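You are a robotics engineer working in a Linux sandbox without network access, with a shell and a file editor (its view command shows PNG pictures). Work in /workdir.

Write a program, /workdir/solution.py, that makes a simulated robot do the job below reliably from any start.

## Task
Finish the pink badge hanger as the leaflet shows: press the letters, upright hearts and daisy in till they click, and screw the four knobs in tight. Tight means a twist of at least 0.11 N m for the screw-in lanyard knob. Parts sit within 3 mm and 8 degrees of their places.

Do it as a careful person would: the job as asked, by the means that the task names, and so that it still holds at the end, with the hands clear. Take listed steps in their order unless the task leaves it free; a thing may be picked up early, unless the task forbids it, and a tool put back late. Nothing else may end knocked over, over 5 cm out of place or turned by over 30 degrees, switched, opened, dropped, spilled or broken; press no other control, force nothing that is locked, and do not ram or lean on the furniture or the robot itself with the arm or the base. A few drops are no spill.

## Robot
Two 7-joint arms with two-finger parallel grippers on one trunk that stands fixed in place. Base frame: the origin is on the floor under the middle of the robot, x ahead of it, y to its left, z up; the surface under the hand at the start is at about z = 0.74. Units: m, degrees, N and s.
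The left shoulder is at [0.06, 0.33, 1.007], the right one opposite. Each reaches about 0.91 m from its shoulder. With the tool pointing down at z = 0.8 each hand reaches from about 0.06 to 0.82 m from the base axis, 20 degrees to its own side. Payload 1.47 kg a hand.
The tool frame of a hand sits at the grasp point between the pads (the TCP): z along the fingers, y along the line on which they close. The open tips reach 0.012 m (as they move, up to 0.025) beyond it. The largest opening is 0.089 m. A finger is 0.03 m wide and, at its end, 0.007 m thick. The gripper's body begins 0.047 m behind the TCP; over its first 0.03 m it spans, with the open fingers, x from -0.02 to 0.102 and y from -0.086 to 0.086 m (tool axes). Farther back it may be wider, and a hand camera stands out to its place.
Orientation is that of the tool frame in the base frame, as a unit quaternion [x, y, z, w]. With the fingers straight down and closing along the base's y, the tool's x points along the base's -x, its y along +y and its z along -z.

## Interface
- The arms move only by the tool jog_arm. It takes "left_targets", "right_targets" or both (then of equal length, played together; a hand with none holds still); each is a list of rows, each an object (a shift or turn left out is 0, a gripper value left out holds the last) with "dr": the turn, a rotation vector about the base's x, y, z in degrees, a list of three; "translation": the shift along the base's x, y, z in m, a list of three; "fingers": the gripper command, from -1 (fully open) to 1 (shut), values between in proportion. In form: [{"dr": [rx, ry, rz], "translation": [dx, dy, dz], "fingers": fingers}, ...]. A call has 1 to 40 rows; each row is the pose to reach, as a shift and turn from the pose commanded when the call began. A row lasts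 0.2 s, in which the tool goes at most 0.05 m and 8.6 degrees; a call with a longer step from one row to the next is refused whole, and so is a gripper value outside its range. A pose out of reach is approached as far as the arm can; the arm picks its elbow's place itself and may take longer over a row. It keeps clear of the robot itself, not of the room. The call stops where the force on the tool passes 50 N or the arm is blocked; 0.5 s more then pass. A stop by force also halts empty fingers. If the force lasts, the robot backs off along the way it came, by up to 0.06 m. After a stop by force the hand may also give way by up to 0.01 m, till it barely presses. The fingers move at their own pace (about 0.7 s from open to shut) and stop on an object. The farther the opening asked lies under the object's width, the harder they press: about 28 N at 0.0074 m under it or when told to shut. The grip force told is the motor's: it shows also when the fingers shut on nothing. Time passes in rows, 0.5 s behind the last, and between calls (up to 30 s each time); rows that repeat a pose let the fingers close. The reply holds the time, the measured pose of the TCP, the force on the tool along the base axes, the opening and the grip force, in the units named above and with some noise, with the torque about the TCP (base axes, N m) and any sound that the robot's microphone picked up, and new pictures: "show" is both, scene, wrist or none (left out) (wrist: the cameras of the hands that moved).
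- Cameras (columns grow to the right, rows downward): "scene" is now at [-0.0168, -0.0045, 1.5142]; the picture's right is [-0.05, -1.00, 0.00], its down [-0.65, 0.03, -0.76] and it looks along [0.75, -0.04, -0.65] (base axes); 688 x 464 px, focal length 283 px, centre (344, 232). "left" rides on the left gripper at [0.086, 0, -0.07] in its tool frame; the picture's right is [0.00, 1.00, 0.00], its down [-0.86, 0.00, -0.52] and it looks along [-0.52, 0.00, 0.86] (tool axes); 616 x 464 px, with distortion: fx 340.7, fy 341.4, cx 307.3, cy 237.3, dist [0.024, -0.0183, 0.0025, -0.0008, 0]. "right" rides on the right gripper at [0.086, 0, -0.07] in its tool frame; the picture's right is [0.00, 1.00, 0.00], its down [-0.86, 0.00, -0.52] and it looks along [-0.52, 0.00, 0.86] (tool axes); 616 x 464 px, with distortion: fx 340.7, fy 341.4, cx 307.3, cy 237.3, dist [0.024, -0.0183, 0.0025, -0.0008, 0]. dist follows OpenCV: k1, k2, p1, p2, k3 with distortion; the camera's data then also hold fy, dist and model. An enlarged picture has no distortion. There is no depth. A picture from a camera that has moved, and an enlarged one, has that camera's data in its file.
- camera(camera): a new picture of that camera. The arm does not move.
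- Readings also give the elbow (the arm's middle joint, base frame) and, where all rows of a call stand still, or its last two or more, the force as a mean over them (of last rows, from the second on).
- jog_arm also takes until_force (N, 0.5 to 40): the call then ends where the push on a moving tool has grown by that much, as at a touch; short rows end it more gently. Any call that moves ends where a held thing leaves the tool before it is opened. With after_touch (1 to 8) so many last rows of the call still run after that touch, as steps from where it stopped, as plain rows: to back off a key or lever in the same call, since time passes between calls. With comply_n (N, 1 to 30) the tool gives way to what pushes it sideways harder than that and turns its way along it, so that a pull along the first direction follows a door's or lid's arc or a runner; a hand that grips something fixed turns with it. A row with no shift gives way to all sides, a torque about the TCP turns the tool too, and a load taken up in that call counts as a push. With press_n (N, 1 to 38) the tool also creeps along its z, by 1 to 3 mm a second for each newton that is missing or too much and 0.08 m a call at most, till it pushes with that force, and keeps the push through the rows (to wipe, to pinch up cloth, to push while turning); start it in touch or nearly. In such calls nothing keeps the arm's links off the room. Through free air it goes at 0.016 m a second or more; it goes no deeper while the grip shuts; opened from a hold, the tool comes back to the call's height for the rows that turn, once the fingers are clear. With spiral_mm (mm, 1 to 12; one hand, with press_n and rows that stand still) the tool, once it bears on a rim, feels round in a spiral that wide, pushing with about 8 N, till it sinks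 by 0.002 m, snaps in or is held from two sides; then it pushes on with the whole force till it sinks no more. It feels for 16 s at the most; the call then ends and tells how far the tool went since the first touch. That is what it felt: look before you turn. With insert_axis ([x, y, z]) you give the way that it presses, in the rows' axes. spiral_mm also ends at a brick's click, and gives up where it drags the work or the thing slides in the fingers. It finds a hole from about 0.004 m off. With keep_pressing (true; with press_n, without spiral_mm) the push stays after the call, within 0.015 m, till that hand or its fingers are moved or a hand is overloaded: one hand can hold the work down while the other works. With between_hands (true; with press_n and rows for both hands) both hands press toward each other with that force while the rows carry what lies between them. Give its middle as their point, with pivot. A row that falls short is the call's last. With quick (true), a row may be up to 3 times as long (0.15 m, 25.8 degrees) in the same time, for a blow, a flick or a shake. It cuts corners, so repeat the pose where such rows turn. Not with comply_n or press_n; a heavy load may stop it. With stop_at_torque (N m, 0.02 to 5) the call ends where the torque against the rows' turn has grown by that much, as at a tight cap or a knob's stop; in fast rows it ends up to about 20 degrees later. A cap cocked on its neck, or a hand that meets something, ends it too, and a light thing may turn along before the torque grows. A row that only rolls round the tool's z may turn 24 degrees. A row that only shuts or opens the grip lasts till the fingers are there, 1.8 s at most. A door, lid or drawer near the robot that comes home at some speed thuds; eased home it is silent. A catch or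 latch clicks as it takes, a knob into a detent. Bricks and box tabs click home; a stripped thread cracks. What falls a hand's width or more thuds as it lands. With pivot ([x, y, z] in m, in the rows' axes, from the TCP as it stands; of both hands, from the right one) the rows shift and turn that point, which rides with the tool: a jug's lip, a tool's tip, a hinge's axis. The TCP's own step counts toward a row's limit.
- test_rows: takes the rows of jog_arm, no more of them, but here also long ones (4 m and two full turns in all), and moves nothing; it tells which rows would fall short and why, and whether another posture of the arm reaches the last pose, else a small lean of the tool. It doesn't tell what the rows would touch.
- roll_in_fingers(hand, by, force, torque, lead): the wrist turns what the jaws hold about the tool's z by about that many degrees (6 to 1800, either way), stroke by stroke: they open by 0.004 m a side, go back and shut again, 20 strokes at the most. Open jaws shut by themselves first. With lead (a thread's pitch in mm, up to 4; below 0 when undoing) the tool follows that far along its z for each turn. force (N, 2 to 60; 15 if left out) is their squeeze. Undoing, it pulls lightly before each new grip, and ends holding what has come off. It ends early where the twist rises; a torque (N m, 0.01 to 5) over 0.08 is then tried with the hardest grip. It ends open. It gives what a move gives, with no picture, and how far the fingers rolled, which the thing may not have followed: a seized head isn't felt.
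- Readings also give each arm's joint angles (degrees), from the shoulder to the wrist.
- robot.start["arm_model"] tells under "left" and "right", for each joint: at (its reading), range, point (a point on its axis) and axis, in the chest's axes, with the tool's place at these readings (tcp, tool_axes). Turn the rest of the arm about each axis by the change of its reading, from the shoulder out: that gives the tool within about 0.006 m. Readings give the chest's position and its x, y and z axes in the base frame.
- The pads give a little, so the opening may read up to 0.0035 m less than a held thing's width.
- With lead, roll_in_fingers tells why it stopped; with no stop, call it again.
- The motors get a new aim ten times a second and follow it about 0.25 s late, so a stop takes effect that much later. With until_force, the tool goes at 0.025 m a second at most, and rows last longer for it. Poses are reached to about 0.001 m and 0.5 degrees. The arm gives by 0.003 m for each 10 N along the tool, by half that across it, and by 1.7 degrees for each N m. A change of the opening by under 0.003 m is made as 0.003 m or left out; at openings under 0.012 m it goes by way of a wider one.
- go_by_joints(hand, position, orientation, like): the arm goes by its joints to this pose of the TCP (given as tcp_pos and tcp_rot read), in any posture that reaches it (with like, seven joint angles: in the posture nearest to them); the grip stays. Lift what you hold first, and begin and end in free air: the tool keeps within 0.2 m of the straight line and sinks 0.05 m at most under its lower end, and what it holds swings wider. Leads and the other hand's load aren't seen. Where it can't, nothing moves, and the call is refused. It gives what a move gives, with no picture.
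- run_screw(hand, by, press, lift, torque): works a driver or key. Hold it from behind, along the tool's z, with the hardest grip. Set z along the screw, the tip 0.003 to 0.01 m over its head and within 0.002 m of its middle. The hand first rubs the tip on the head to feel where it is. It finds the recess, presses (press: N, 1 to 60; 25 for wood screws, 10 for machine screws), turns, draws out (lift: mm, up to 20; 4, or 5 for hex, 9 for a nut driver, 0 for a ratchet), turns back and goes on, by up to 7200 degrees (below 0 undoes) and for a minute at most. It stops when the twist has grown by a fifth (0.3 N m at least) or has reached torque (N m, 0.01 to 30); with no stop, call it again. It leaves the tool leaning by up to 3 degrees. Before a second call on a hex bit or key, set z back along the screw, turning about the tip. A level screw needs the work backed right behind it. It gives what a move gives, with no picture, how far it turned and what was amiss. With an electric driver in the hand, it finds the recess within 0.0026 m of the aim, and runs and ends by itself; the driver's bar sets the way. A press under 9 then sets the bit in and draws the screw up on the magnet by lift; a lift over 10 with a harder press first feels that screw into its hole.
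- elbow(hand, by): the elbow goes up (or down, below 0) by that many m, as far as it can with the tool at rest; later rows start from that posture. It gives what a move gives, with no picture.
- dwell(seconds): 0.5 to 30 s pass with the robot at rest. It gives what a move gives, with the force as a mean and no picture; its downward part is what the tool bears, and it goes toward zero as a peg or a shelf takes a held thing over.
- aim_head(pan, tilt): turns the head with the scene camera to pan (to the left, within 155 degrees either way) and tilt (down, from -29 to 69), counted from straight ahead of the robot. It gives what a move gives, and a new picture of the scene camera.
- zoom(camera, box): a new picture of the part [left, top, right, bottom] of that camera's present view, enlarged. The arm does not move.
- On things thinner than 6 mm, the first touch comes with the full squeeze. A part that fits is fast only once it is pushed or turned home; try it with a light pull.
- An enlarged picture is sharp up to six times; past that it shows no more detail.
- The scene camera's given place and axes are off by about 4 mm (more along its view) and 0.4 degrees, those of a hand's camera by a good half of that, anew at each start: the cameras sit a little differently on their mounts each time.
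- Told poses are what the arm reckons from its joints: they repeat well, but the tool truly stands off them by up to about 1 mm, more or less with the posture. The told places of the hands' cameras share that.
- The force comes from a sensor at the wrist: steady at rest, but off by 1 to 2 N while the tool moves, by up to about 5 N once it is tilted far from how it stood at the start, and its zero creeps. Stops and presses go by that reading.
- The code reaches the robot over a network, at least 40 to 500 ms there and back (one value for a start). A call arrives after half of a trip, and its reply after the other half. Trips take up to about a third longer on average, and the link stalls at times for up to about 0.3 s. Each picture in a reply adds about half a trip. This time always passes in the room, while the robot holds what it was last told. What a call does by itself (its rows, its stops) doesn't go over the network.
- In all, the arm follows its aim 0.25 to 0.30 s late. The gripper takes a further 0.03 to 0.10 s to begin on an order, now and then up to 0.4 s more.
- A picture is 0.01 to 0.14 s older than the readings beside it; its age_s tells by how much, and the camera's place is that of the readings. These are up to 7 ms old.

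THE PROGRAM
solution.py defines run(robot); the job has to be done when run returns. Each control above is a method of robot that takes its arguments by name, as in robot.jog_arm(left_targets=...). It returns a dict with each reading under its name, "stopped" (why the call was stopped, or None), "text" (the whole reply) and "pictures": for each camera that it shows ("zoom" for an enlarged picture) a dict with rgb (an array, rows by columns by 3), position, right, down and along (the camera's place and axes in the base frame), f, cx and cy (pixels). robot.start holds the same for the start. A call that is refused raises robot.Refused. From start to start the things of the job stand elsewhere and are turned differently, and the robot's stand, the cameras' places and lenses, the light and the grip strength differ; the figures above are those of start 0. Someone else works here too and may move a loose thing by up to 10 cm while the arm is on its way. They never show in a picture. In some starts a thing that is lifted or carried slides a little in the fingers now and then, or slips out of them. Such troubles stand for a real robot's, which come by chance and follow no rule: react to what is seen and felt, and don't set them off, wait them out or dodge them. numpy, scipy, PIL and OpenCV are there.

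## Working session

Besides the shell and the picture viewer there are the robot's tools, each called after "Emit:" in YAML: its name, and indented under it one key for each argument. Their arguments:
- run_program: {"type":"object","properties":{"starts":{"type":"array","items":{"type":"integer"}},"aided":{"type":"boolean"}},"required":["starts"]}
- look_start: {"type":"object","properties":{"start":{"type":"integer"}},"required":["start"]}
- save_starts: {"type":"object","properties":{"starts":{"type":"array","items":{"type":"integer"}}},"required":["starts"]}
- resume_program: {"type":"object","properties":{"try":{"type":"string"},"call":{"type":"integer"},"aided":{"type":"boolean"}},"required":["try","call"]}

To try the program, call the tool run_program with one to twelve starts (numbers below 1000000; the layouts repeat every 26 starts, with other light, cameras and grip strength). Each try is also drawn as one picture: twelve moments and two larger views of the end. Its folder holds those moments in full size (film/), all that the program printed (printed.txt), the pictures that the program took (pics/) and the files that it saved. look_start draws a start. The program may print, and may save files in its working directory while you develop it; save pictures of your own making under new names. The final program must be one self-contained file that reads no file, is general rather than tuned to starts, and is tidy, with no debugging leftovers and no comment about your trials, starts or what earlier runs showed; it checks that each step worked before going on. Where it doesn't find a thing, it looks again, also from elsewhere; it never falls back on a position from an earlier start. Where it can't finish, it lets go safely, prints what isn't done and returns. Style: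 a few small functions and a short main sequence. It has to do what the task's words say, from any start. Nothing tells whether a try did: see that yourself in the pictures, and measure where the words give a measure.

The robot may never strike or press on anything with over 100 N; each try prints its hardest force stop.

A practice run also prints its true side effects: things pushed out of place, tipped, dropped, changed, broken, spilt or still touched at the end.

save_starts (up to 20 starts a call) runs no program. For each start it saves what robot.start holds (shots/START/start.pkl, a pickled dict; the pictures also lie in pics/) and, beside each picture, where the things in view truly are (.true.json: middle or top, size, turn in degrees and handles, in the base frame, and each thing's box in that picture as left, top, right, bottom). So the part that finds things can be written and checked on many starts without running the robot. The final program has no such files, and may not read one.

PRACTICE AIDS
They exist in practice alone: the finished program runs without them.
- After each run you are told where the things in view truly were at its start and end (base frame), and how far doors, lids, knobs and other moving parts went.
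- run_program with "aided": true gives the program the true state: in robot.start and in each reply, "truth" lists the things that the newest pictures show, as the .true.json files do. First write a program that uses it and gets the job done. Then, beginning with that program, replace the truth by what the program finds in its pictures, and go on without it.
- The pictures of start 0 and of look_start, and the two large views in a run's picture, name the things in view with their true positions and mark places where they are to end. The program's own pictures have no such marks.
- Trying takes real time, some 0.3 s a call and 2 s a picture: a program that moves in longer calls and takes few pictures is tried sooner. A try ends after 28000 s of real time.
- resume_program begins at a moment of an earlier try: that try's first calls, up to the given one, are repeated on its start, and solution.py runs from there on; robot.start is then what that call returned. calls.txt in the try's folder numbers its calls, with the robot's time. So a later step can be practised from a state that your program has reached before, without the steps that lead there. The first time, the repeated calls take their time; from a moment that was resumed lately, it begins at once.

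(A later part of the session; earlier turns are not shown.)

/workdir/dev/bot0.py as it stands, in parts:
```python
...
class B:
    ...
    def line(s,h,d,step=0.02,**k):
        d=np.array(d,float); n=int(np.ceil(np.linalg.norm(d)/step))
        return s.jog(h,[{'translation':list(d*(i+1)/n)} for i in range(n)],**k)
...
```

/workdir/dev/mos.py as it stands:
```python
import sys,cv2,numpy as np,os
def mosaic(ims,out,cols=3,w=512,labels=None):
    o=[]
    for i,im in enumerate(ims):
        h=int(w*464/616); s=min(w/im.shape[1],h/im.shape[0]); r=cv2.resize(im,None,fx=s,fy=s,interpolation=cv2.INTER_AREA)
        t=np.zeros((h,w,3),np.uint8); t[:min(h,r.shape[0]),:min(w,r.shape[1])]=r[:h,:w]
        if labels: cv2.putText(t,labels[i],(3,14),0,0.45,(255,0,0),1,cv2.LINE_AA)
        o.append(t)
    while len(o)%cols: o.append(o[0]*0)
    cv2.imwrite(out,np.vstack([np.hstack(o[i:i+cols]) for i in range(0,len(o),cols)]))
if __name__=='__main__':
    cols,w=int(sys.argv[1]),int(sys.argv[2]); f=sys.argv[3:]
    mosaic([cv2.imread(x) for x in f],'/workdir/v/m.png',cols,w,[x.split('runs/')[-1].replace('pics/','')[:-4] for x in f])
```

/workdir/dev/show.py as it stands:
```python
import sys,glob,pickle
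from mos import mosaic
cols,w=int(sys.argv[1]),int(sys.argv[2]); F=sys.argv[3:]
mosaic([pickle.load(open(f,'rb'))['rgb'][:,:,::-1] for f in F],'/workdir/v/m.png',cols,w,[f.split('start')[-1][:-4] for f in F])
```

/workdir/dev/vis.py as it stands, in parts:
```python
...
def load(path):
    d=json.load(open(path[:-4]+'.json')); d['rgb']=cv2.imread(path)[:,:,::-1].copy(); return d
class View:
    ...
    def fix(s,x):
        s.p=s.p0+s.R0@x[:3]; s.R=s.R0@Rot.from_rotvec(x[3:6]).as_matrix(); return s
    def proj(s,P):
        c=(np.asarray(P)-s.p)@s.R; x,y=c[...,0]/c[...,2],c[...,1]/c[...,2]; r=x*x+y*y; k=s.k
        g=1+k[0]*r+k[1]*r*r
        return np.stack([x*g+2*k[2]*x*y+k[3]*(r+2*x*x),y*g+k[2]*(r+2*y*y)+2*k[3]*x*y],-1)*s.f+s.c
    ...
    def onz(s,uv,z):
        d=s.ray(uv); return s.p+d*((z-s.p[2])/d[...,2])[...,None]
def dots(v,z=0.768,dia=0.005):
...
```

View /workdir/v/a.png

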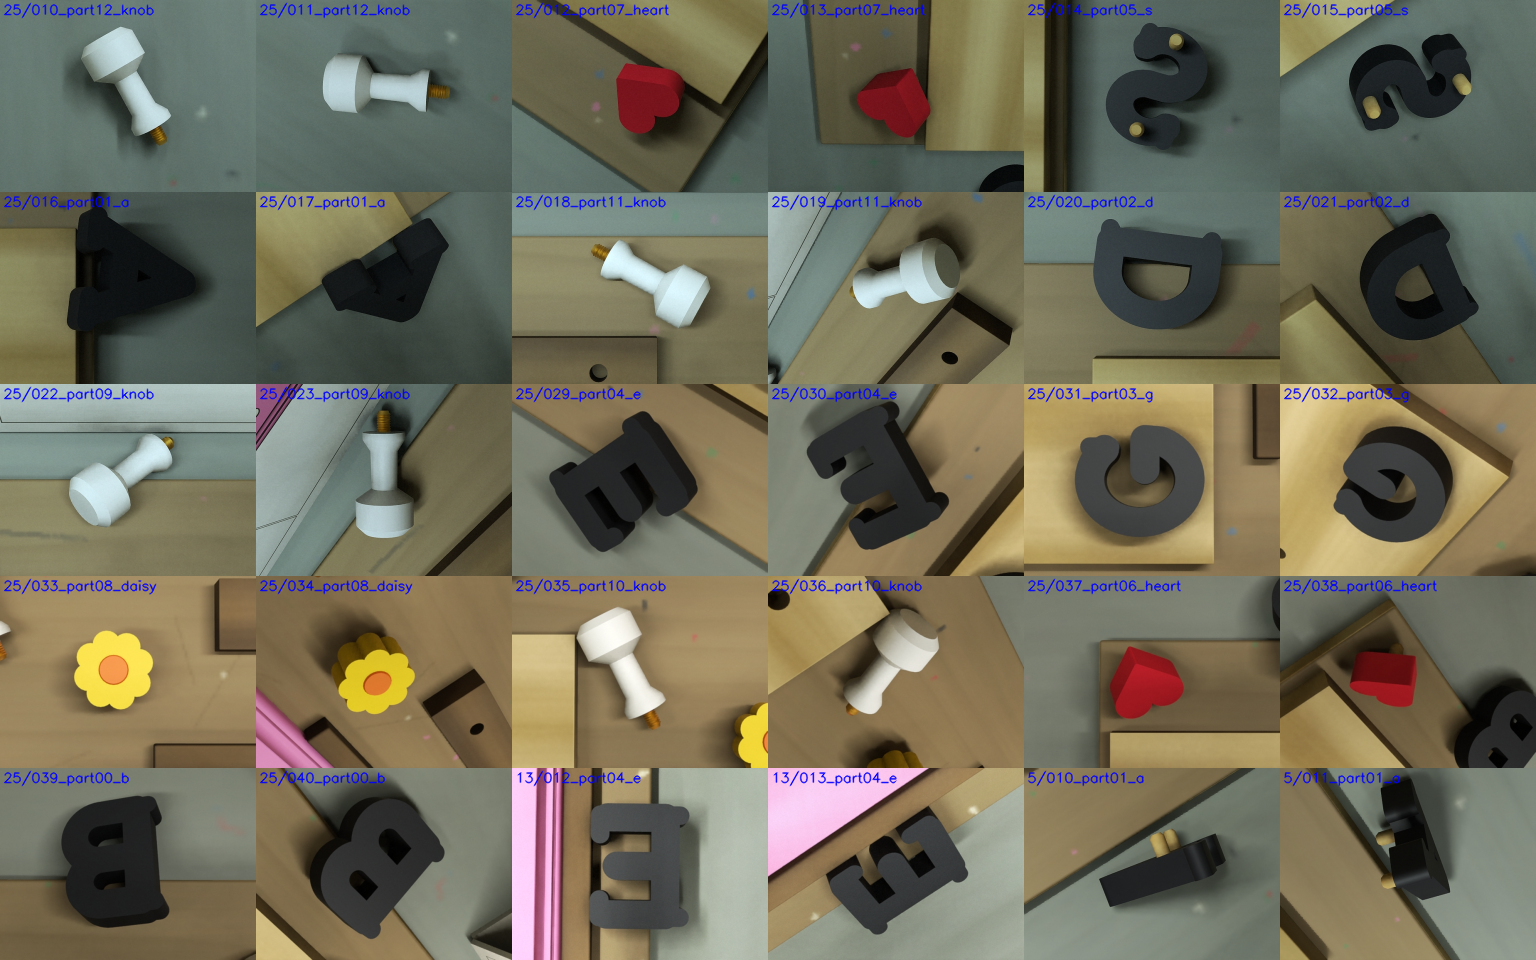

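View /workdir/v/m.png

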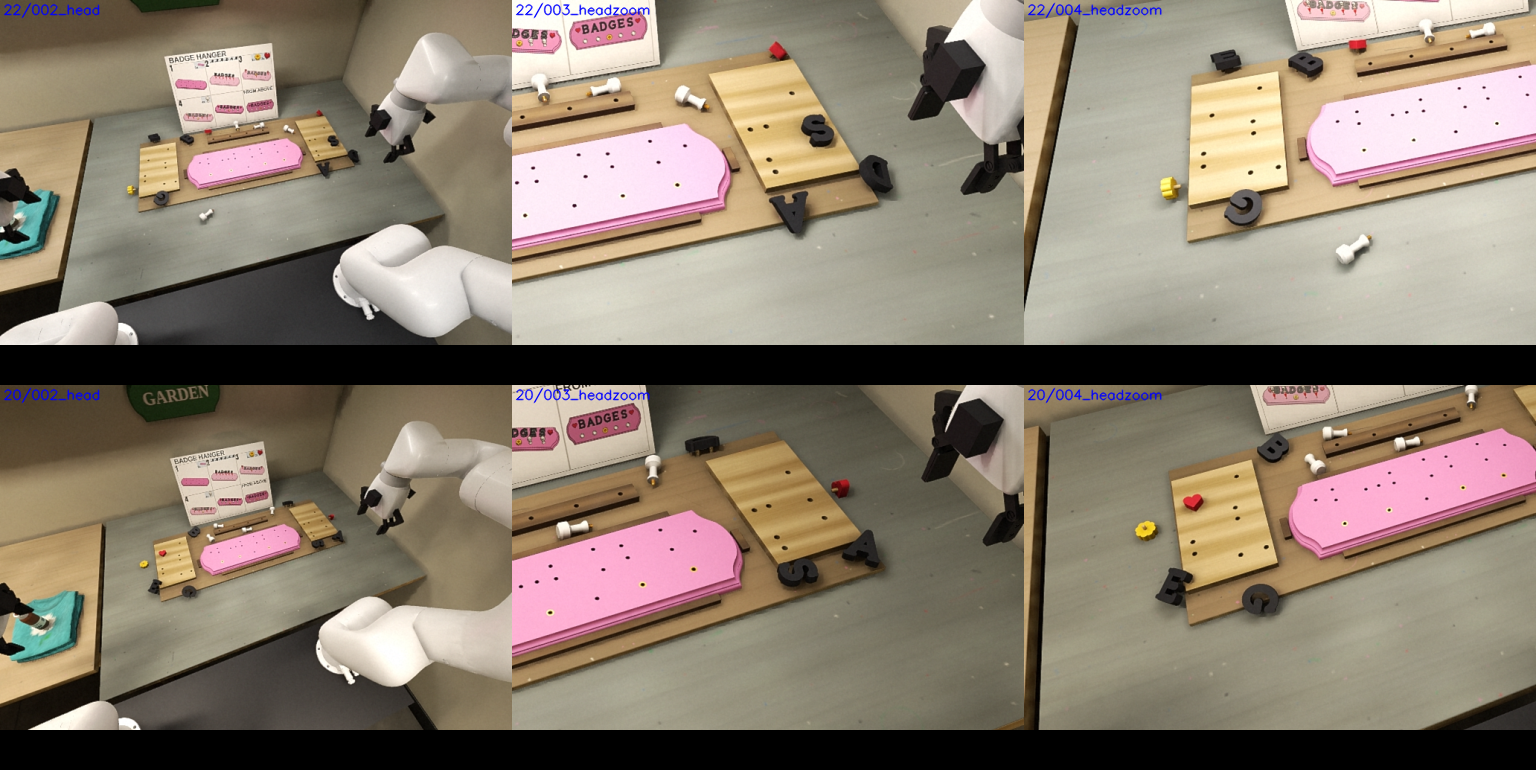

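```bash
cd /workdir/dev; cat > ba1.py <<'E'
from vis import *
import pickle
H0=np.array([(28.5,172),(16.5,140.3),(40.5,140.3),(20.5,87.5),(20.5,65.2),(16.5,39.4),(40.5,39.4),(8.5,-25.5),(48.5,-25.5),(16.5,-64.5),(40.5,-64.5),(8.5,-127.4),(48.5,-127.4),(28.5,-172),(-35.5,140),(-35.5,65),(-35.5,0),(-35.5,-65),(-35.5,-140)])/1000
def rz2(a): return np.array([[np.cos(a),-np.sin(a)],[np.sin(a),np.cos(a)]])
out={};allres=[]
for s in (0,5,8,10,11,13,20,22,25,14,3,1):
    pics=[pickle.load(open(f,'rb')) for f in sorted(glob.glob(f'/workdir/runs/007_start{s}/*.pkl')) if 'cal' in f or 'survey' in f or 'headzoom' in f]
    c=[t for t in pics[0]['truth'] if 'plaque' in t['name']][0]['centre'][1]
    for h in ('right','left'):
        V=[View(p) for p in pics if p['cam']==h]; obs=[]
        for v in V:
            D=dots(v); P=v.onz(D[:,:2],0.768)[:,:2]-[0.557,c]; dd=P[:,None]-H0[None]; d=np.linalg.norm(dd,axis=-1)
            m=d.min(0)<0.009
            if m.sum()<3: obs.append((m&False,np.zeros((0,2)))); continue
            sh=np.median(dd[d.argmin(0),np.arange(19)][m],0); d=np.linalg.norm(dd-sh,axis=-1); m=d.min(0)<0.003
            obs.append((m,D[d.argmin(0)[m],:2]))
        def holes(x): return np.c_[H0@rz2(x[9]).T+x[6:8],np.full(19,x[8])]
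        def res(x):
            return np.concatenate([(v.fix(x[:6]).proj(holes(x)[m])-uv).ravel() for v,(m,uv) in zip(V,obs)]+[x[:3]/0.003*0.5,x[3:6]/0.004*0.5])
        r=least_squares(res,np.r_[np.zeros(6),0.557,c,0.768,0],x_scale=0.001,loss='soft_l1',f_scale=0.3); x=r.x
        print(s,h,[int(m.sum()) for m,_ in obs],'fix',(x[:3]*1000).round(1),np.degrees(x[3:6]).round(2),'plaque',((x[6:9]-[0.557,c,0.768])*1000).round(2),np.degrees(x[9]).round(2),'rms %.2f'%res(x).std())
        out[s,h]=x
        for v,(m,uv) in zip(V,obs):
            if m.sum()>12:
                e=np.full((19,2),np.nan); e[m]=(v.onz(uv,x[8])-holes(x)[m])[:,:2]; allres.append(e-np.nanmean(e,0))
print(((H0+np.nanmedian(allres,0))*1000).round(2).tolist())
pickle.dump(out,open('cal007.pickle','wb'))
E
python3 ba1.py
```

```text
Traceback (most recent call last):
  File "/workdir/dev/ba1.py", line 8, in <module>
    c=[t for t in pics[0]['truth'] if 'plaque' in t['name']][0]['centre'][1]
      ~~~~~~~~~~~~~~~~~~~~~~~~~~~~~~~~~~~~~~~~~~~~~~~~~~~~~~^^^
IndexError: list index out of range
```

```bash
cd /workdir/dev; sed -i "s/c=\[t for t in pics\[0\]\['truth'\] if/c=[t for p in pics for t in p['truth'] or [] if/" ba1.py; python3 ba1.py
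```

```text
0 right [19, 18, 19, 5, 5] fix [-1.6 -2.9  2.5] [0.14 0.08 0.06] plaque [ 0.18 -0.37  0.73] -0.04 rms 0.11
0 left [16, 19, 18, 4, 5] fix [-3.  -1.   0.9] [0.06 0.34 0.15] plaque [-0.29  0.36  0.63] 0.06 rms 0.15
5 right [19, 19, 19, 4, 5] fix [-0.1 -0.4  1.8] [-0.08 -0.19 -0.2 ] plaque [ 0.32 -0.7   0.41] -0.0 rms 0.12
5 left [16, 19, 18, 4, 6] fix [-0.2 -0.7 -2.9] [ 0.03 -0.07  0.33] plaque [-1.05  0.63  1.18] 0.03 rms 0.13
8 right [19, 19, 19, 4, 7] fix [ 0.6  1.1 -1.8] [-0.07 -0.07 -0.02] plaque [0.08 0.26 0.18] -0.0 rms 0.23
8 left [15, 19, 19, 4, 7] fix [ 0.8 -0.3 -1.1] [ 0.05 -0.06 -0.14] plaque [-0.55 -0.12  1.17] -0.01 rms 0.09
10 right [19, 19, 18, 0, 4] fix [-0.7 -0.8 -2.5] [-0.07 -0.11  0.11] plaque [-0.49 -0.8  -0.51] -0.1 rms 0.20
10 left [15, 19, 19, 4, 7] fix [-2.3  1.4  1.1] [-0.02 -0.11  0.04] plaque [-0.73 -1.05 -0.35] -0.05 rms 0.16
11 right [19, 19, 19, 5, 9] fix [ 0.9 -2.7  1.2] [0.08 0.03 0.05] plaque [-1.39  0.25 -0.19] -0.02 rms 0.12
11 left [15, 19, 19, 4, 8] fix [-1.   0.9 -1.5] [ 0.3  -0.02 -0.03] plaque [-1.97 -0.91  0.68] -0.11 rms 0.16
13 right [19, 19, 17, 0, 4] fix [ 0.2 -0.1 -0.5] [ 0.08  0.01 -0.15] plaque [-0.29 -0.46 -0.03] -0.12 rms 0.25
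13 left [15, 19, 19, 4, 7] fix [0.7 0.9 0.3] [ 0.11 -0.16 -0.2 ] plaque [0.05 0.76 0.52] 0.04 rms 0.20
20 right [19, 19, 18, 0, 4] fix [-1.2  0.5  2.4] [-0.04  0.16  0.15] plaque [-1.17 -0.56  0.35] 0.01 rms 0.15
20 left [15, 15, 19, 4, 7] fix [ 0.  -0.8  2.5] [ 0.1  -0.23  0.06] plaque [-0.45  0.31 -0.23] -0.09 rms 0.26
22 right [19, 19, 19, 4, 9] fix [0.4 0.6 0.3] [0.06 0.14 0.28] plaque [-0.81 -1.9   0.55] -0.18 rms 0.15
22 left [15, 16, 19, 4, 7] fix [-0.2  1.8  3.6] [ 0.02 -0.01  0.09] plaque [0.82 1.49 0.86] 0.14 rms 0.17
25 right [19, 19, 19, 4, 9] fix [-0.1  0.6  2.8] [-0.28 -0.05 -0.16] plaque [ 0.74 -1.65 -2.24] 0.07 rms 0.58
25 left [13, 19, 18, 4, 9] fix [3.6 2.4 5.3] [ 0.28  0.23 -0.1 ] plaque [-1.83  1.43  0.59] 0.16 rms 0.21
14 right [19, 18, 19, 5, 9] fix [-0.5 -0.5  1.4] [ 0.26 -0.06  0.04] plaque [-0.49  1.37  0.44] 0.02 rms 0.16
14 left [18, 19, 18, 4, 5] fix [-0.2 -2.3  2.7] [-0.11  0.17  0.2 ] plaque [-0.26  0.23  1.21] -0.0 rms 0.17
3 right [19, 18, 19, 5, 9] fix [-0.6 -0.7  1.1] [ 0.01 -0.05  0.05] plaque [-0.41  0.53 -0.1 ] -0.0 rms 0.14
3 left [18, 19, 18, 4, 6] fix [ 0.   0.3 -1.4] [-0.04 -0.01  0.09] plaque [-0.74 -0.81  0.83] -0.06 rms 0.16
1 right [19, 19, 19, 5, 5] fix [-0.1  0.1 -3.5] [ 0.   -0.03 -0.09] plaque [ 0.16 -1.1   0.5 ] -0.03 rms 0.14
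1 left [19, 19, 19, 4, 5] fix [ 0.7 -1.2  2.2] [-0.    0.19 -0.15] plaque [-0.75  0.71  0.4 ] 0.08 rms 0.13
[[28.5, 171.92], [16.49, 140.41], [40.5, 140.43], [20.5, 87.64], [20.51, 65.25], [16.51, 39.45], [40.48, 39.45], [8.48, -25.53], [48.5, -25.52], [16.5, -64.53], [40.5, -64.51], [8.51, -127.49], [48.48, -127.51], [28.49, -171.97], [-35.48, 139.93], [-35.5, 64.95], [-35.47, -0.04], [-35.49, -65.03], [-35.49, -140.02]]
```

```bash
cd /workdir/dev; cat >> vis.py <<'E'
import pickle
def run_views(s,pat):
    cal=pickle.load(open('/workdir/dev/cal007.pickle','rb')); out=[]
    for f in sorted(glob.glob(f'/workdir/runs/007_start{s}/*{pat}*.pkl')):
        d=pickle.load(open(f,'rb')); x=cal.get((s,d['cam']),np.zeros(10)); v=View(d,x[:6]); v.plaque=x[6:]; v.name=f.split('/')[-1]; v.truth=d['truth']; out.append(v)
    return out
def bpt(v,P):
    """board frame (origin plaque top centre; z absolute with top=.768) -> world"""
    x=v.plaque; R=Rot.from_euler('z',x[3]).as_matrix(); return np.asarray(P)@R.T+[x[0],x[1],x[2]-0.768]
def unb(v,P):
    x=v.plaque; R=Rot.from_euler('z',x[3]).as_matrix(); return (np.asarray(P)-[x[0],x[1],x[2]-0.768])@R
def bortho(v,x0,x1,y0,y1,z,res):
    X,Y=np.meshgrid(np.arange(x1,x0,-res),np.arange(y1,y0,-res),indexing='ij')
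    uv=v.proj(bpt(v,np.stack([X,Y,X*0+z],-1))).astype(np.float32)
    return cv2.remap(v.rgb,uv[...,0],uv[...,1],cv2.INTER_CUBIC)
E
cat > t.py <<'E'
from vis import *
# tray / rack holes by triangulation
V=run_views(1,'cal')+run_views(1,'survey')+run_views(14,'cal')+run_views(14,'survey')+run_views(3,'survey')+run_views(3,'cal')
R=[]
for v in V:
    D=dots(v,0.76,0.006); P=unb(v,v.onz(D[:,:2],0.76)); o=unb(v,v.p)
    for p in P:
        if (0.24<abs(p[1])<0.39 and -0.06<p[0]<0.17) or (abs(p[1])<0.12 and 0.13<p[0]<0.17): R.append((p,o))
P=np.array([r[0] for r in R]);used=np.zeros(len(P),bool)
for i in np.lexsort((P[:,0],P[:,1])):
    if used[i]: continue
    m=np.linalg.norm(P-P[i],axis=1)<0.005; used|=m
    if m.sum()<4: continue
    A=np.zeros((3,3));b=np.zeros(3)
    for j in np.where(m)[0]:
        d=R[j][0]-R[j][1]; d/=np.linalg.norm(d); M=np.eye(3)-np.outer(d,d); A+=M; b+=M@R[j][1]
    print(m.sum(),(np.linalg.solve(A,b)*1000).round(1),(np.median(P[m],0)*1000).round(1)[:2])
V=run_views(14,'cal')+run_views(14,'survey')
ims=[]
for v,(y0,y1) in ((V[6],(-0.44,-0.08)),(V[2],(-0.26,0.26)),(V[8],(0.08,0.44))):
    im=bortho(v,-0.13,0.25,y0,y1,0.758,0.0008)[:,:,::-1].copy(); print(unb(v,v.p))
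    for x in range(-100,251,50): r=int(round((250-x)/0.8)); cv2.line(im,(0,r),(999,r),(255,0,0),1); cv2.putText(im,str(x),(2,r-2),0,0.4,(0,0,255))
    for y in range(-400,401,50): r=int(round((y1*1000-y)/0.8)); cv2.line(im,(r,0),(r,999),(255,0,0),1); cv2.putText(im,str(y),(r+2,12),0,0.4,(0,0,255))
    ims.append(im)
cv2.imwrite('/workdir/v/a.png',np.hstack(ims[::-1]))
E
python3 t.py
```

```text
7 [  30.7 -362.   760.2] [  30.7 -362.1]
7 [  -9.3 -362.   760.2] [  -9.4 -362.2]
7 [  95.8 -362.   760.1] [  95.8 -362.1]
7 [  41.6 -299.   760.2] [  41.6 -299.2]
9 [ -18.3 -279.1  760.4] [ -18.4 -279.2]
8 [ -40.7 -279.   759.9] [ -40.7 -279. ]
8 [  41.7 -275.   760.2] [  41.7 -275.1]
20 [ 145.6 -105.   760.6] [ 146.  -105.5]
17 [145.6 -35.1 760.5] [146.2 -35.3]
19 [145.6  35.  760.6] [146.1  34.7]
21 [145.6 105.  760.5] [146. 105.]
5 [ 72.4 253.6 756.2] [ 72.2 251.6]
21 [-29.4 266.9 760.7] [-29.6 267.3]
15 [135.5 286.8 760.5] [136.1 287.4]
13 [ 67.6 299.8 760.6] [ 67.9 300.4]
13 [ 43.7 299.8 760.6] [ 44.  300.3]
16 [-29.3 306.8 760.5] [-29.5 307.2]
10 [ 95.6 361.8 760.6] [ 96.  362.3]
10 [ 22.5 373.9 760.6] [ 22.5 374.3]
11 [ -1.2 373.9 760.5] [ -1.3 374.4]
[ 0.1122 -0.3193  1.0783]
[0.0808 0.0006 1.0587]
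[0.1152 0.3196 1.0762]
```

View /workdir/v/a.png

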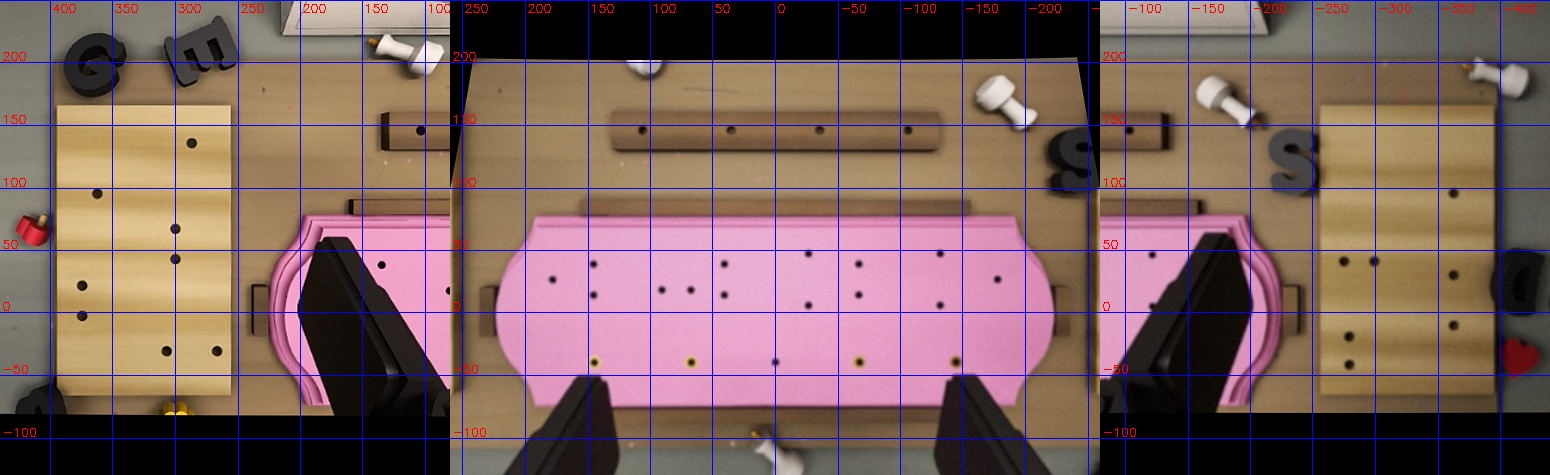

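```bash
cd /workdir/dev
cat > outl.py <<'E'
from vis import *
SEAT={'a':((0,8,11,13),(-29.5,-279.05),-90),'b':((11,13),(55.65,299.9),0),'d':((0,),(41.65,-287),90),'e':((5,),(10.6,373.9),0),'g':((8,10,25),(-29.35,286.9),90),'s':((10,22),(10.7,-362),0),'heart':((8,20),(95.6,361.9),0),'daisy':((10,),(135.5,286.9),0)}
res=0.1; g=np.arange(32,-32,-res); X,Y=np.meshgrid(g,g,indexing='ij'); ims=[]; out={}
for k,(S,o,yaw) in SEAT.items():
    acc=[]
    for s in S:
        V=[v for v in run_views(s,'part*_'+k)]
        V=[v for v in V if np.linalg.norm(v.proj(bpt(v,[o[0]/1000,o[1]/1000,0.767]))-[308,232])<130]; v=V[0]
        R=Rot.from_euler('z',yaw,degrees=True).as_matrix(); sl=[]
        for z in (774.3,760.3):
            P=(np.stack([X,Y,X*0+z],-1)@R.T+[o[0],o[1],0])/1000; uv=v.proj(bpt(v,P)).astype(np.float32)
            sl.append(cv2.remap(v.rgb.astype(np.float32),uv[...,0],uv[...,1],cv2.INTER_CUBIC))
        def f(a):
            a=cv2.GaussianBlur(a,(0,0),1.0)+3
            if len(k)==1: return np.log(a[...,0]/a[...,2])+0.4*np.log(a[...,1])
            if k=='heart': return np.log(a[...,1]/a[...,0])
            return -a[...,1]/100.
        F=np.maximum(f(sl[0]),f(sl[1])) if k!='daisy' else f(sl[0])
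        u8=cv2.normalize(F,None,0,255,cv2.NORM_MINMAX).astype(np.uint8); t,m=cv2.threshold(u8,0,1,cv2.THRESH_BINARY_INV+cv2.THRESH_OTSU)
        n,lab,st,_=cv2.connectedComponentsWithStats(m); m=(lab==1+st[1:,4].argmax()).astype(np.uint8)
        r,c=np.nonzero(m); print(k,s,'x',g[r.max()].round(1),g[r.min()].round(1),'y',g[c.max()].round(1),g[c.min()].round(1),'view',(v.R[:,2]).round(2))
        acc.append((m,sl[0]))
    m,im=acc[-1]; im=np.clip(im,0,255).astype(np.uint8)[:,:,::-1].copy(); im=(255*(im/255.)**0.6).astype(np.uint8)
    cs,hi=cv2.findContours(m,cv2.RETR_CCOMP,cv2.CHAIN_APPROX_NONE); cs=[c for c in cs if len(c)>60]
    cv2.drawContours(im,cs,-1,(0,255,0),1); ims.append(cv2.resize(im,(384,384),interpolation=cv2.INTER_AREA))
    out[k]=[np.c_[g[c[:,0,1]],g[c[:,0,0]]] for c in cs]
cv2.imwrite('/workdir/v/a.png',np.vstack([np.hstack(ims[:4]),np.hstack(ims[4:])]))
pickle.dump(out,open('outl0.pickle','wb'))
E
python3 outl.py
```

```text
a 0 x -17.6 32.0 y -24.5 24.5 view [ 0.13  0.06 -0.99]
a 8 x -17.4 32.0 y -24.4 24.8 view [-0.    0.03 -1.  ]
a 11 x -17.2 32.0 y -24.5 24.7 view [ 0.03 -0.   -1.  ]
a 13 x -16.8 32.0 y -24.6 24.5 view [-0.   -0.03 -1.  ]
b 11 x -25.6 25.9 y -31.9 8.9 view [ 0.04  0.   -1.  ]
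b 13 x -25.5 25.9 y -31.9 8.7 view [ 0.03  0.01 -1.  ]
d 0 x -31.9 32.0 y 25.6 32.0 view [ 0.03  0.   -1.  ]
e 5 x -25.6 25.8 y -30.8 9.5 view [-0.01  0.03 -1.  ]
g 8 x -25.6 25.7 y -21.7 22.7 view [ 0.04  0.   -1.  ]
g 10 x -25.2 25.9 y -21.4 22.8 view [-0.06 -0.13 -0.99]
g 25 x -25.6 25.7 y -21.5 22.9 view [ 0.04 -0.   -1.  ]
s 10 x -26.5 24.8 y -17.0 18.3 view [ 0.01 -0.03 -1.  ]
s 22 x -26.0 25.3 y -17.8 17.7 view [ 0.03  0.   -1.  ]
heart 8 x -13.4 12.7 y -14.6 14.9 view [ 0.03 -0.   -1.  ]
heart 20 x -13.6 12.4 y -14.5 15.1 view [ 0.03  0.   -1.  ]
daisy 10 x -15.9 27.6 y -28.4 32.0 view [ 0.03 -0.   -1.  ]/workdir/dev/outl.py:15: RuntimeWarning: invalid value encountered in log
  if len(k)==1: return np.log(a[...,0]/a[...,2])+0.4*np.log(a[...,1])
/workdir/dev/outl.py:19: RuntimeWarning: invalid value encountered in cast
  u8=cv2.normalize(F,None,0,255,cv2.NORM_MINMAX).astype(np.uint8); t,m=cv2.threshold(u8,0,1,cv2.THRESH_BINARY_INV+cv2.THRESH_OTSU)
```

View /workdir/v/a.png

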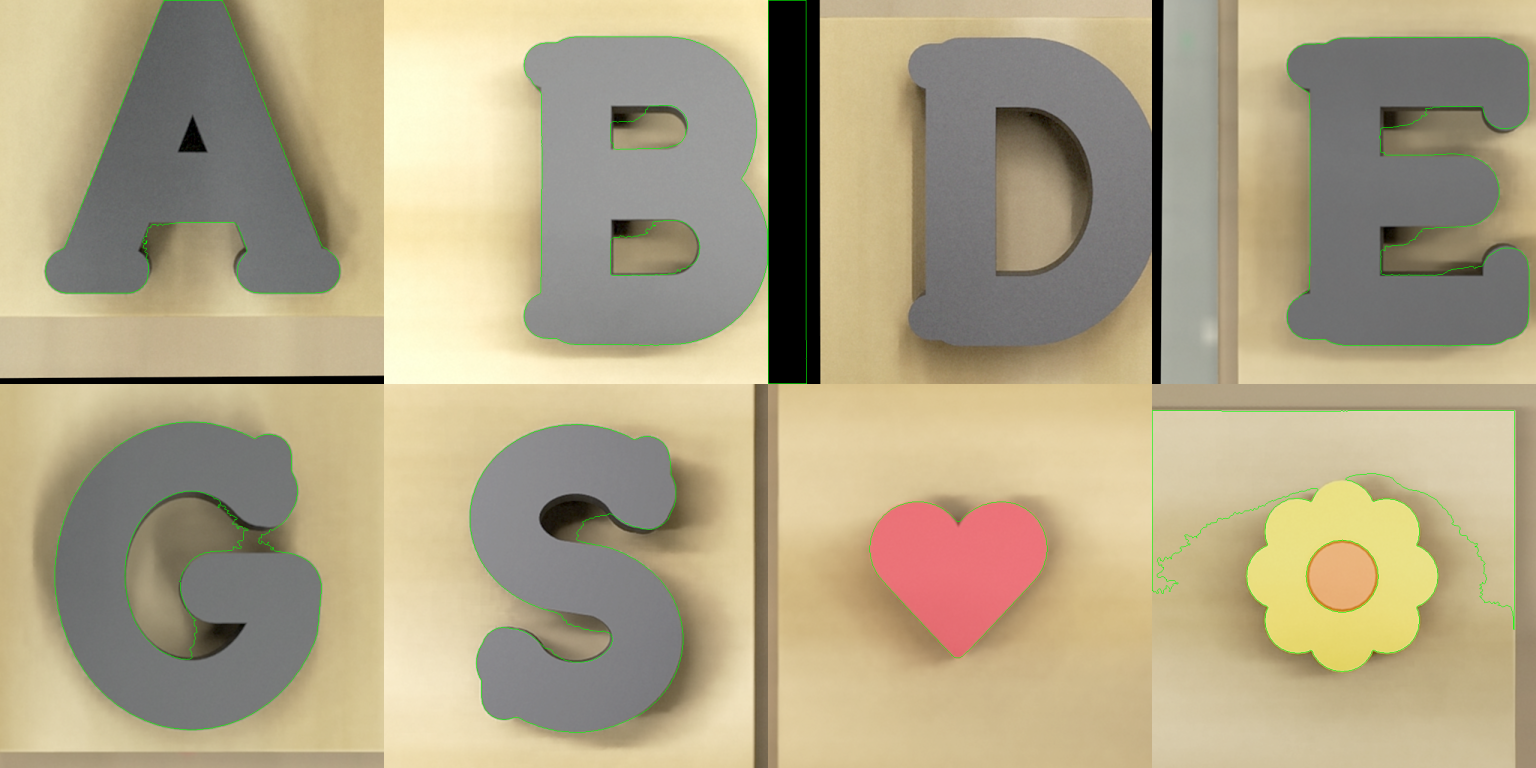

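```bash
cd /workdir/dev; cat > outl.py <<'E'
from vis import *
from scipy.ndimage import map_coordinates, gaussian_filter1d
SEAT={'a':(13,(-29.5,-279.05),-90,(8,0),(20,0)),'b':(13,(55.65,299.9),0,(0,-11),(0,0)),'d':(0,(41.65,-287),90,(0,-12),(0,0)),'e':(5,(10.6,373.9),0,(0,-10),(0,0)),'g':(25,(-29.35,286.9),90,(0,0),(0,17)),'s':(22,(10.7,-362),0,(0,0),(0,0)),'heart':(20,(95.6,361.9),0,(0,0),(0,0))}
res=0.1; g=np.arange(30,-30,-res); ims=[]; out={}
for k,(s,o,yaw,mid,seed) in SEAT.items():
    X,Y=np.meshgrid(g+mid[0],g+mid[1],indexing='ij')
    V=[v for v in run_views(s,'part*_'+k) if np.linalg.norm(v.proj(bpt(v,[o[0]/1000,o[1]/1000,0.767]))-[308,232])<130]; v=V[0]
    R=Rot.from_euler('z',yaw,degrees=True).as_matrix()
    P=(np.stack([X,Y,X*0+774.3],-1)@R.T+[o[0],o[1],0])/1000; uv=v.proj(bpt(v,P)).astype(np.float32)
    im=cv2.remap(v.rgb,uv[...,0],uv[...,1],cv2.INTER_LINEAR); L=np.log(cv2.GaussianBlur(im.astype(np.float32),(0,0),1.5)+5)
    r0,c0=int((30+mid[0]-seed[0])/res),int((30+mid[1]-seed[1])/res)
    col=np.broadcast_to(L[r0,c0],L.shape)
    for it in range(4):
        d=L-col; m=((abs(d.mean(-1))<0.13)&(abs(d[...,0]-d[...,2])<0.09)).astype(np.uint8); m=cv2.morphologyEx(cv2.medianBlur(m,5),cv2.MORPH_OPEN,cv2.getStructuringElement(2,(11,11)))
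        n,lab=cv2.connectedComponents(m); m=(lab==lab[r0,c0]); A=np.stack([X*0+1,X,Y],-1); col=A@np.linalg.lstsq(A[m],L[m],rcond=None)[0]
    cs,hi=cv2.findContours(m.astype(np.uint8),cv2.RETR_CCOMP,cv2.CHAIN_APPROX_NONE); polys=[]
    D=np.linalg.norm(im.astype(np.float32)-(np.exp(col)-5),axis=-1); D=cv2.GaussianBlur(D,(0,0),1.0)
    for c in cs:
        if len(c)<100: continue
        p=gaussian_filter1d(c[:,0,::-1].astype(float),2,axis=0,mode='wrap'); t=gaussian_filter1d(p,3,axis=0,order=1,mode='wrap'); nrm=np.c_[t[:,1],-t[:,0]]; nrm/=np.linalg.norm(nrm,axis=1)[:,None]
        if map_coordinates(m.astype(float),(p+4*nrm).T,order=1).mean()>0.5: nrm=-nrm
        s_=np.arange(-4,7,0.25); pr=map_coordinates(D,(p[:,None]+s_[:,None]*nrm[:,None]).transpose(2,0,1),order=1); gr=np.diff(pr,axis=1).clip(0)**3
        off=gaussian_filter1d((gr*(s_[1:]-0.125)).sum(1)/(gr.sum(1)+1e-9),3,mode='wrap'); p=p+off[:,None]*nrm
        q=cv2.approxPolyDP(p.astype(np.float32)[:,None],1.3,True)[:,0]
        polys.append(np.c_[30+mid[0]-q[:,0]*res,30+mid[1]-q[:,1]*res]); 
    im=(255*(im/255.)**0.6).astype(np.uint8)[:,:,::-1].copy()
    for q in polys:
        pp=np.c_[(30+mid[1]-q[:,1]),(30+mid[0]-q[:,0])]/res
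        cv2.polylines(im,[(pp*16).astype(np.int32)],True,(0,255,0),1,cv2.LINE_AA,4)
        for a in pp: cv2.circle(im,tuple(int(x) for x in a),2,(0,0,255),-1)
    ims.append(cv2.resize(im,(384,384),interpolation=cv2.INTER_AREA)); out[k]=polys; print(k,[len(q) for q in polys],polys[0].min(0),polys[0].max(0))
# knob profile
v=run_views(22,'part09')[0]
ims.append(cv2.resize(v.rgb[30:414,116:500,::-1],(384,384)))
cv2.imwrite('/workdir/v/a.png',np.vstack([np.hstack(ims[:4]),np.hstack(ims[4:])]))
pickle.dump(out,open('outl0.pickle','wb'))
# metric side views
def side(v,o,a,b,name):
    A,B=np.meshgrid(np.arange(-32,32,0.1),np.arange(-18,18,0.1)); P=np.array(o)+(A[...,None]*np.array(a)+B[...,None]*np.array(b))/1000
    uv=v.proj(P).astype(np.float32); im=cv2.remap(v.rgb,uv[...,0],uv[...,1],cv2.INTER_CUBIC)[:,:,::-1].copy()
    for x in range(-30,31,5): cv2.line(im,(320+10*x,0),(320+10*x,360),(255,0,0),1); cv2.putText(im,str(x),(322+10*x,12),0,0.4,(0,0,255))
    for x in range(-15,16,5): cv2.line(im,(0,180+10*x),(640,180+10*x),(255,0,0),1)
    return im
v=run_views(22,'part12')[0]; t=[t for t in v.truth if 'knob' in t['name']]; print(t); c=np.array([0.729,-0.218,0.760])
uv=np.array([[170,233],[450,222]]); p=v.onz(uv,0.760); a=p[1]-p[0]; a/=np.linalg.norm(a); b=np.cross([0,0,1],a); a=a*np.cos(.122)+np.array([0,0,np.sin(.122)])
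i1=side(v,v.onz([308,226],0.7605),a,b,'')
v=run_views(22,'part08')[0]; p=v.onz(np.array([[240,222],[360,222]]),0.756); a=p[1]-p[0]; a/=np.linalg.norm(a)
i2=side(v,v.onz([300,221],0.756),a,np.cross([0,0,1],a),'')
cv2.imwrite('/workdir/v/b.png',np.hstack([i1,i2]))
E
python3 outl.py
```

```text
a [46, 5] [-16.9681 -24.774 ] [34.426  21.7772]
b [46, 13, 13] [-25.567  -32.0556] [26.0895  8.8146]
d [45, 22] [-25.6175 -33.687 ] [25.8558  8.7306]
e [82] [-25.5926 -30.8086] [25.9296  9.65  ]
g [95] [-25.6897 -21.6316] [25.7875 22.9173]
s [93] [-26.0359 -17.6279] [25.3781 17.8474]
heart [30] [-13.6616 -14.4791] [12.5161 15.1186]
[{'name': 'screw-in lanyard knob', 'centre': [0.754, -0.129, 0.758], 'size': [0.025, 0.025, 0.052], 'yaw': 77.0, 'tilt': 93, 'foot_top_z': [0.741, 0.774]}, {'name': 'screw-in lanyard knob', 'centre': [0.375, 0.05, 0.751], 'size': [0.025, 0.025, 0.052], 'yaw': 7.0, 'tilt': 83, 'foot_top_z': [0.733, 0.769]}, {'name': 'screw-in lanyard knob', 'centre': [0.676, -0.341, 0.76], 'size': [0.025, 0.025, 0.052], 'yaw': 118.0, 'tilt': 83, 'foot_top_z': [0.741, 0.779]}, {'name': 'screw-in lanyard knob', 'centre': [0.729, -0.218, 0.76], 'size': [0.025, 0.025, 0.052], 'yaw': 32.0, 'tilt': 83, 'foot_top_z': [0.742, 0.777]}]
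```

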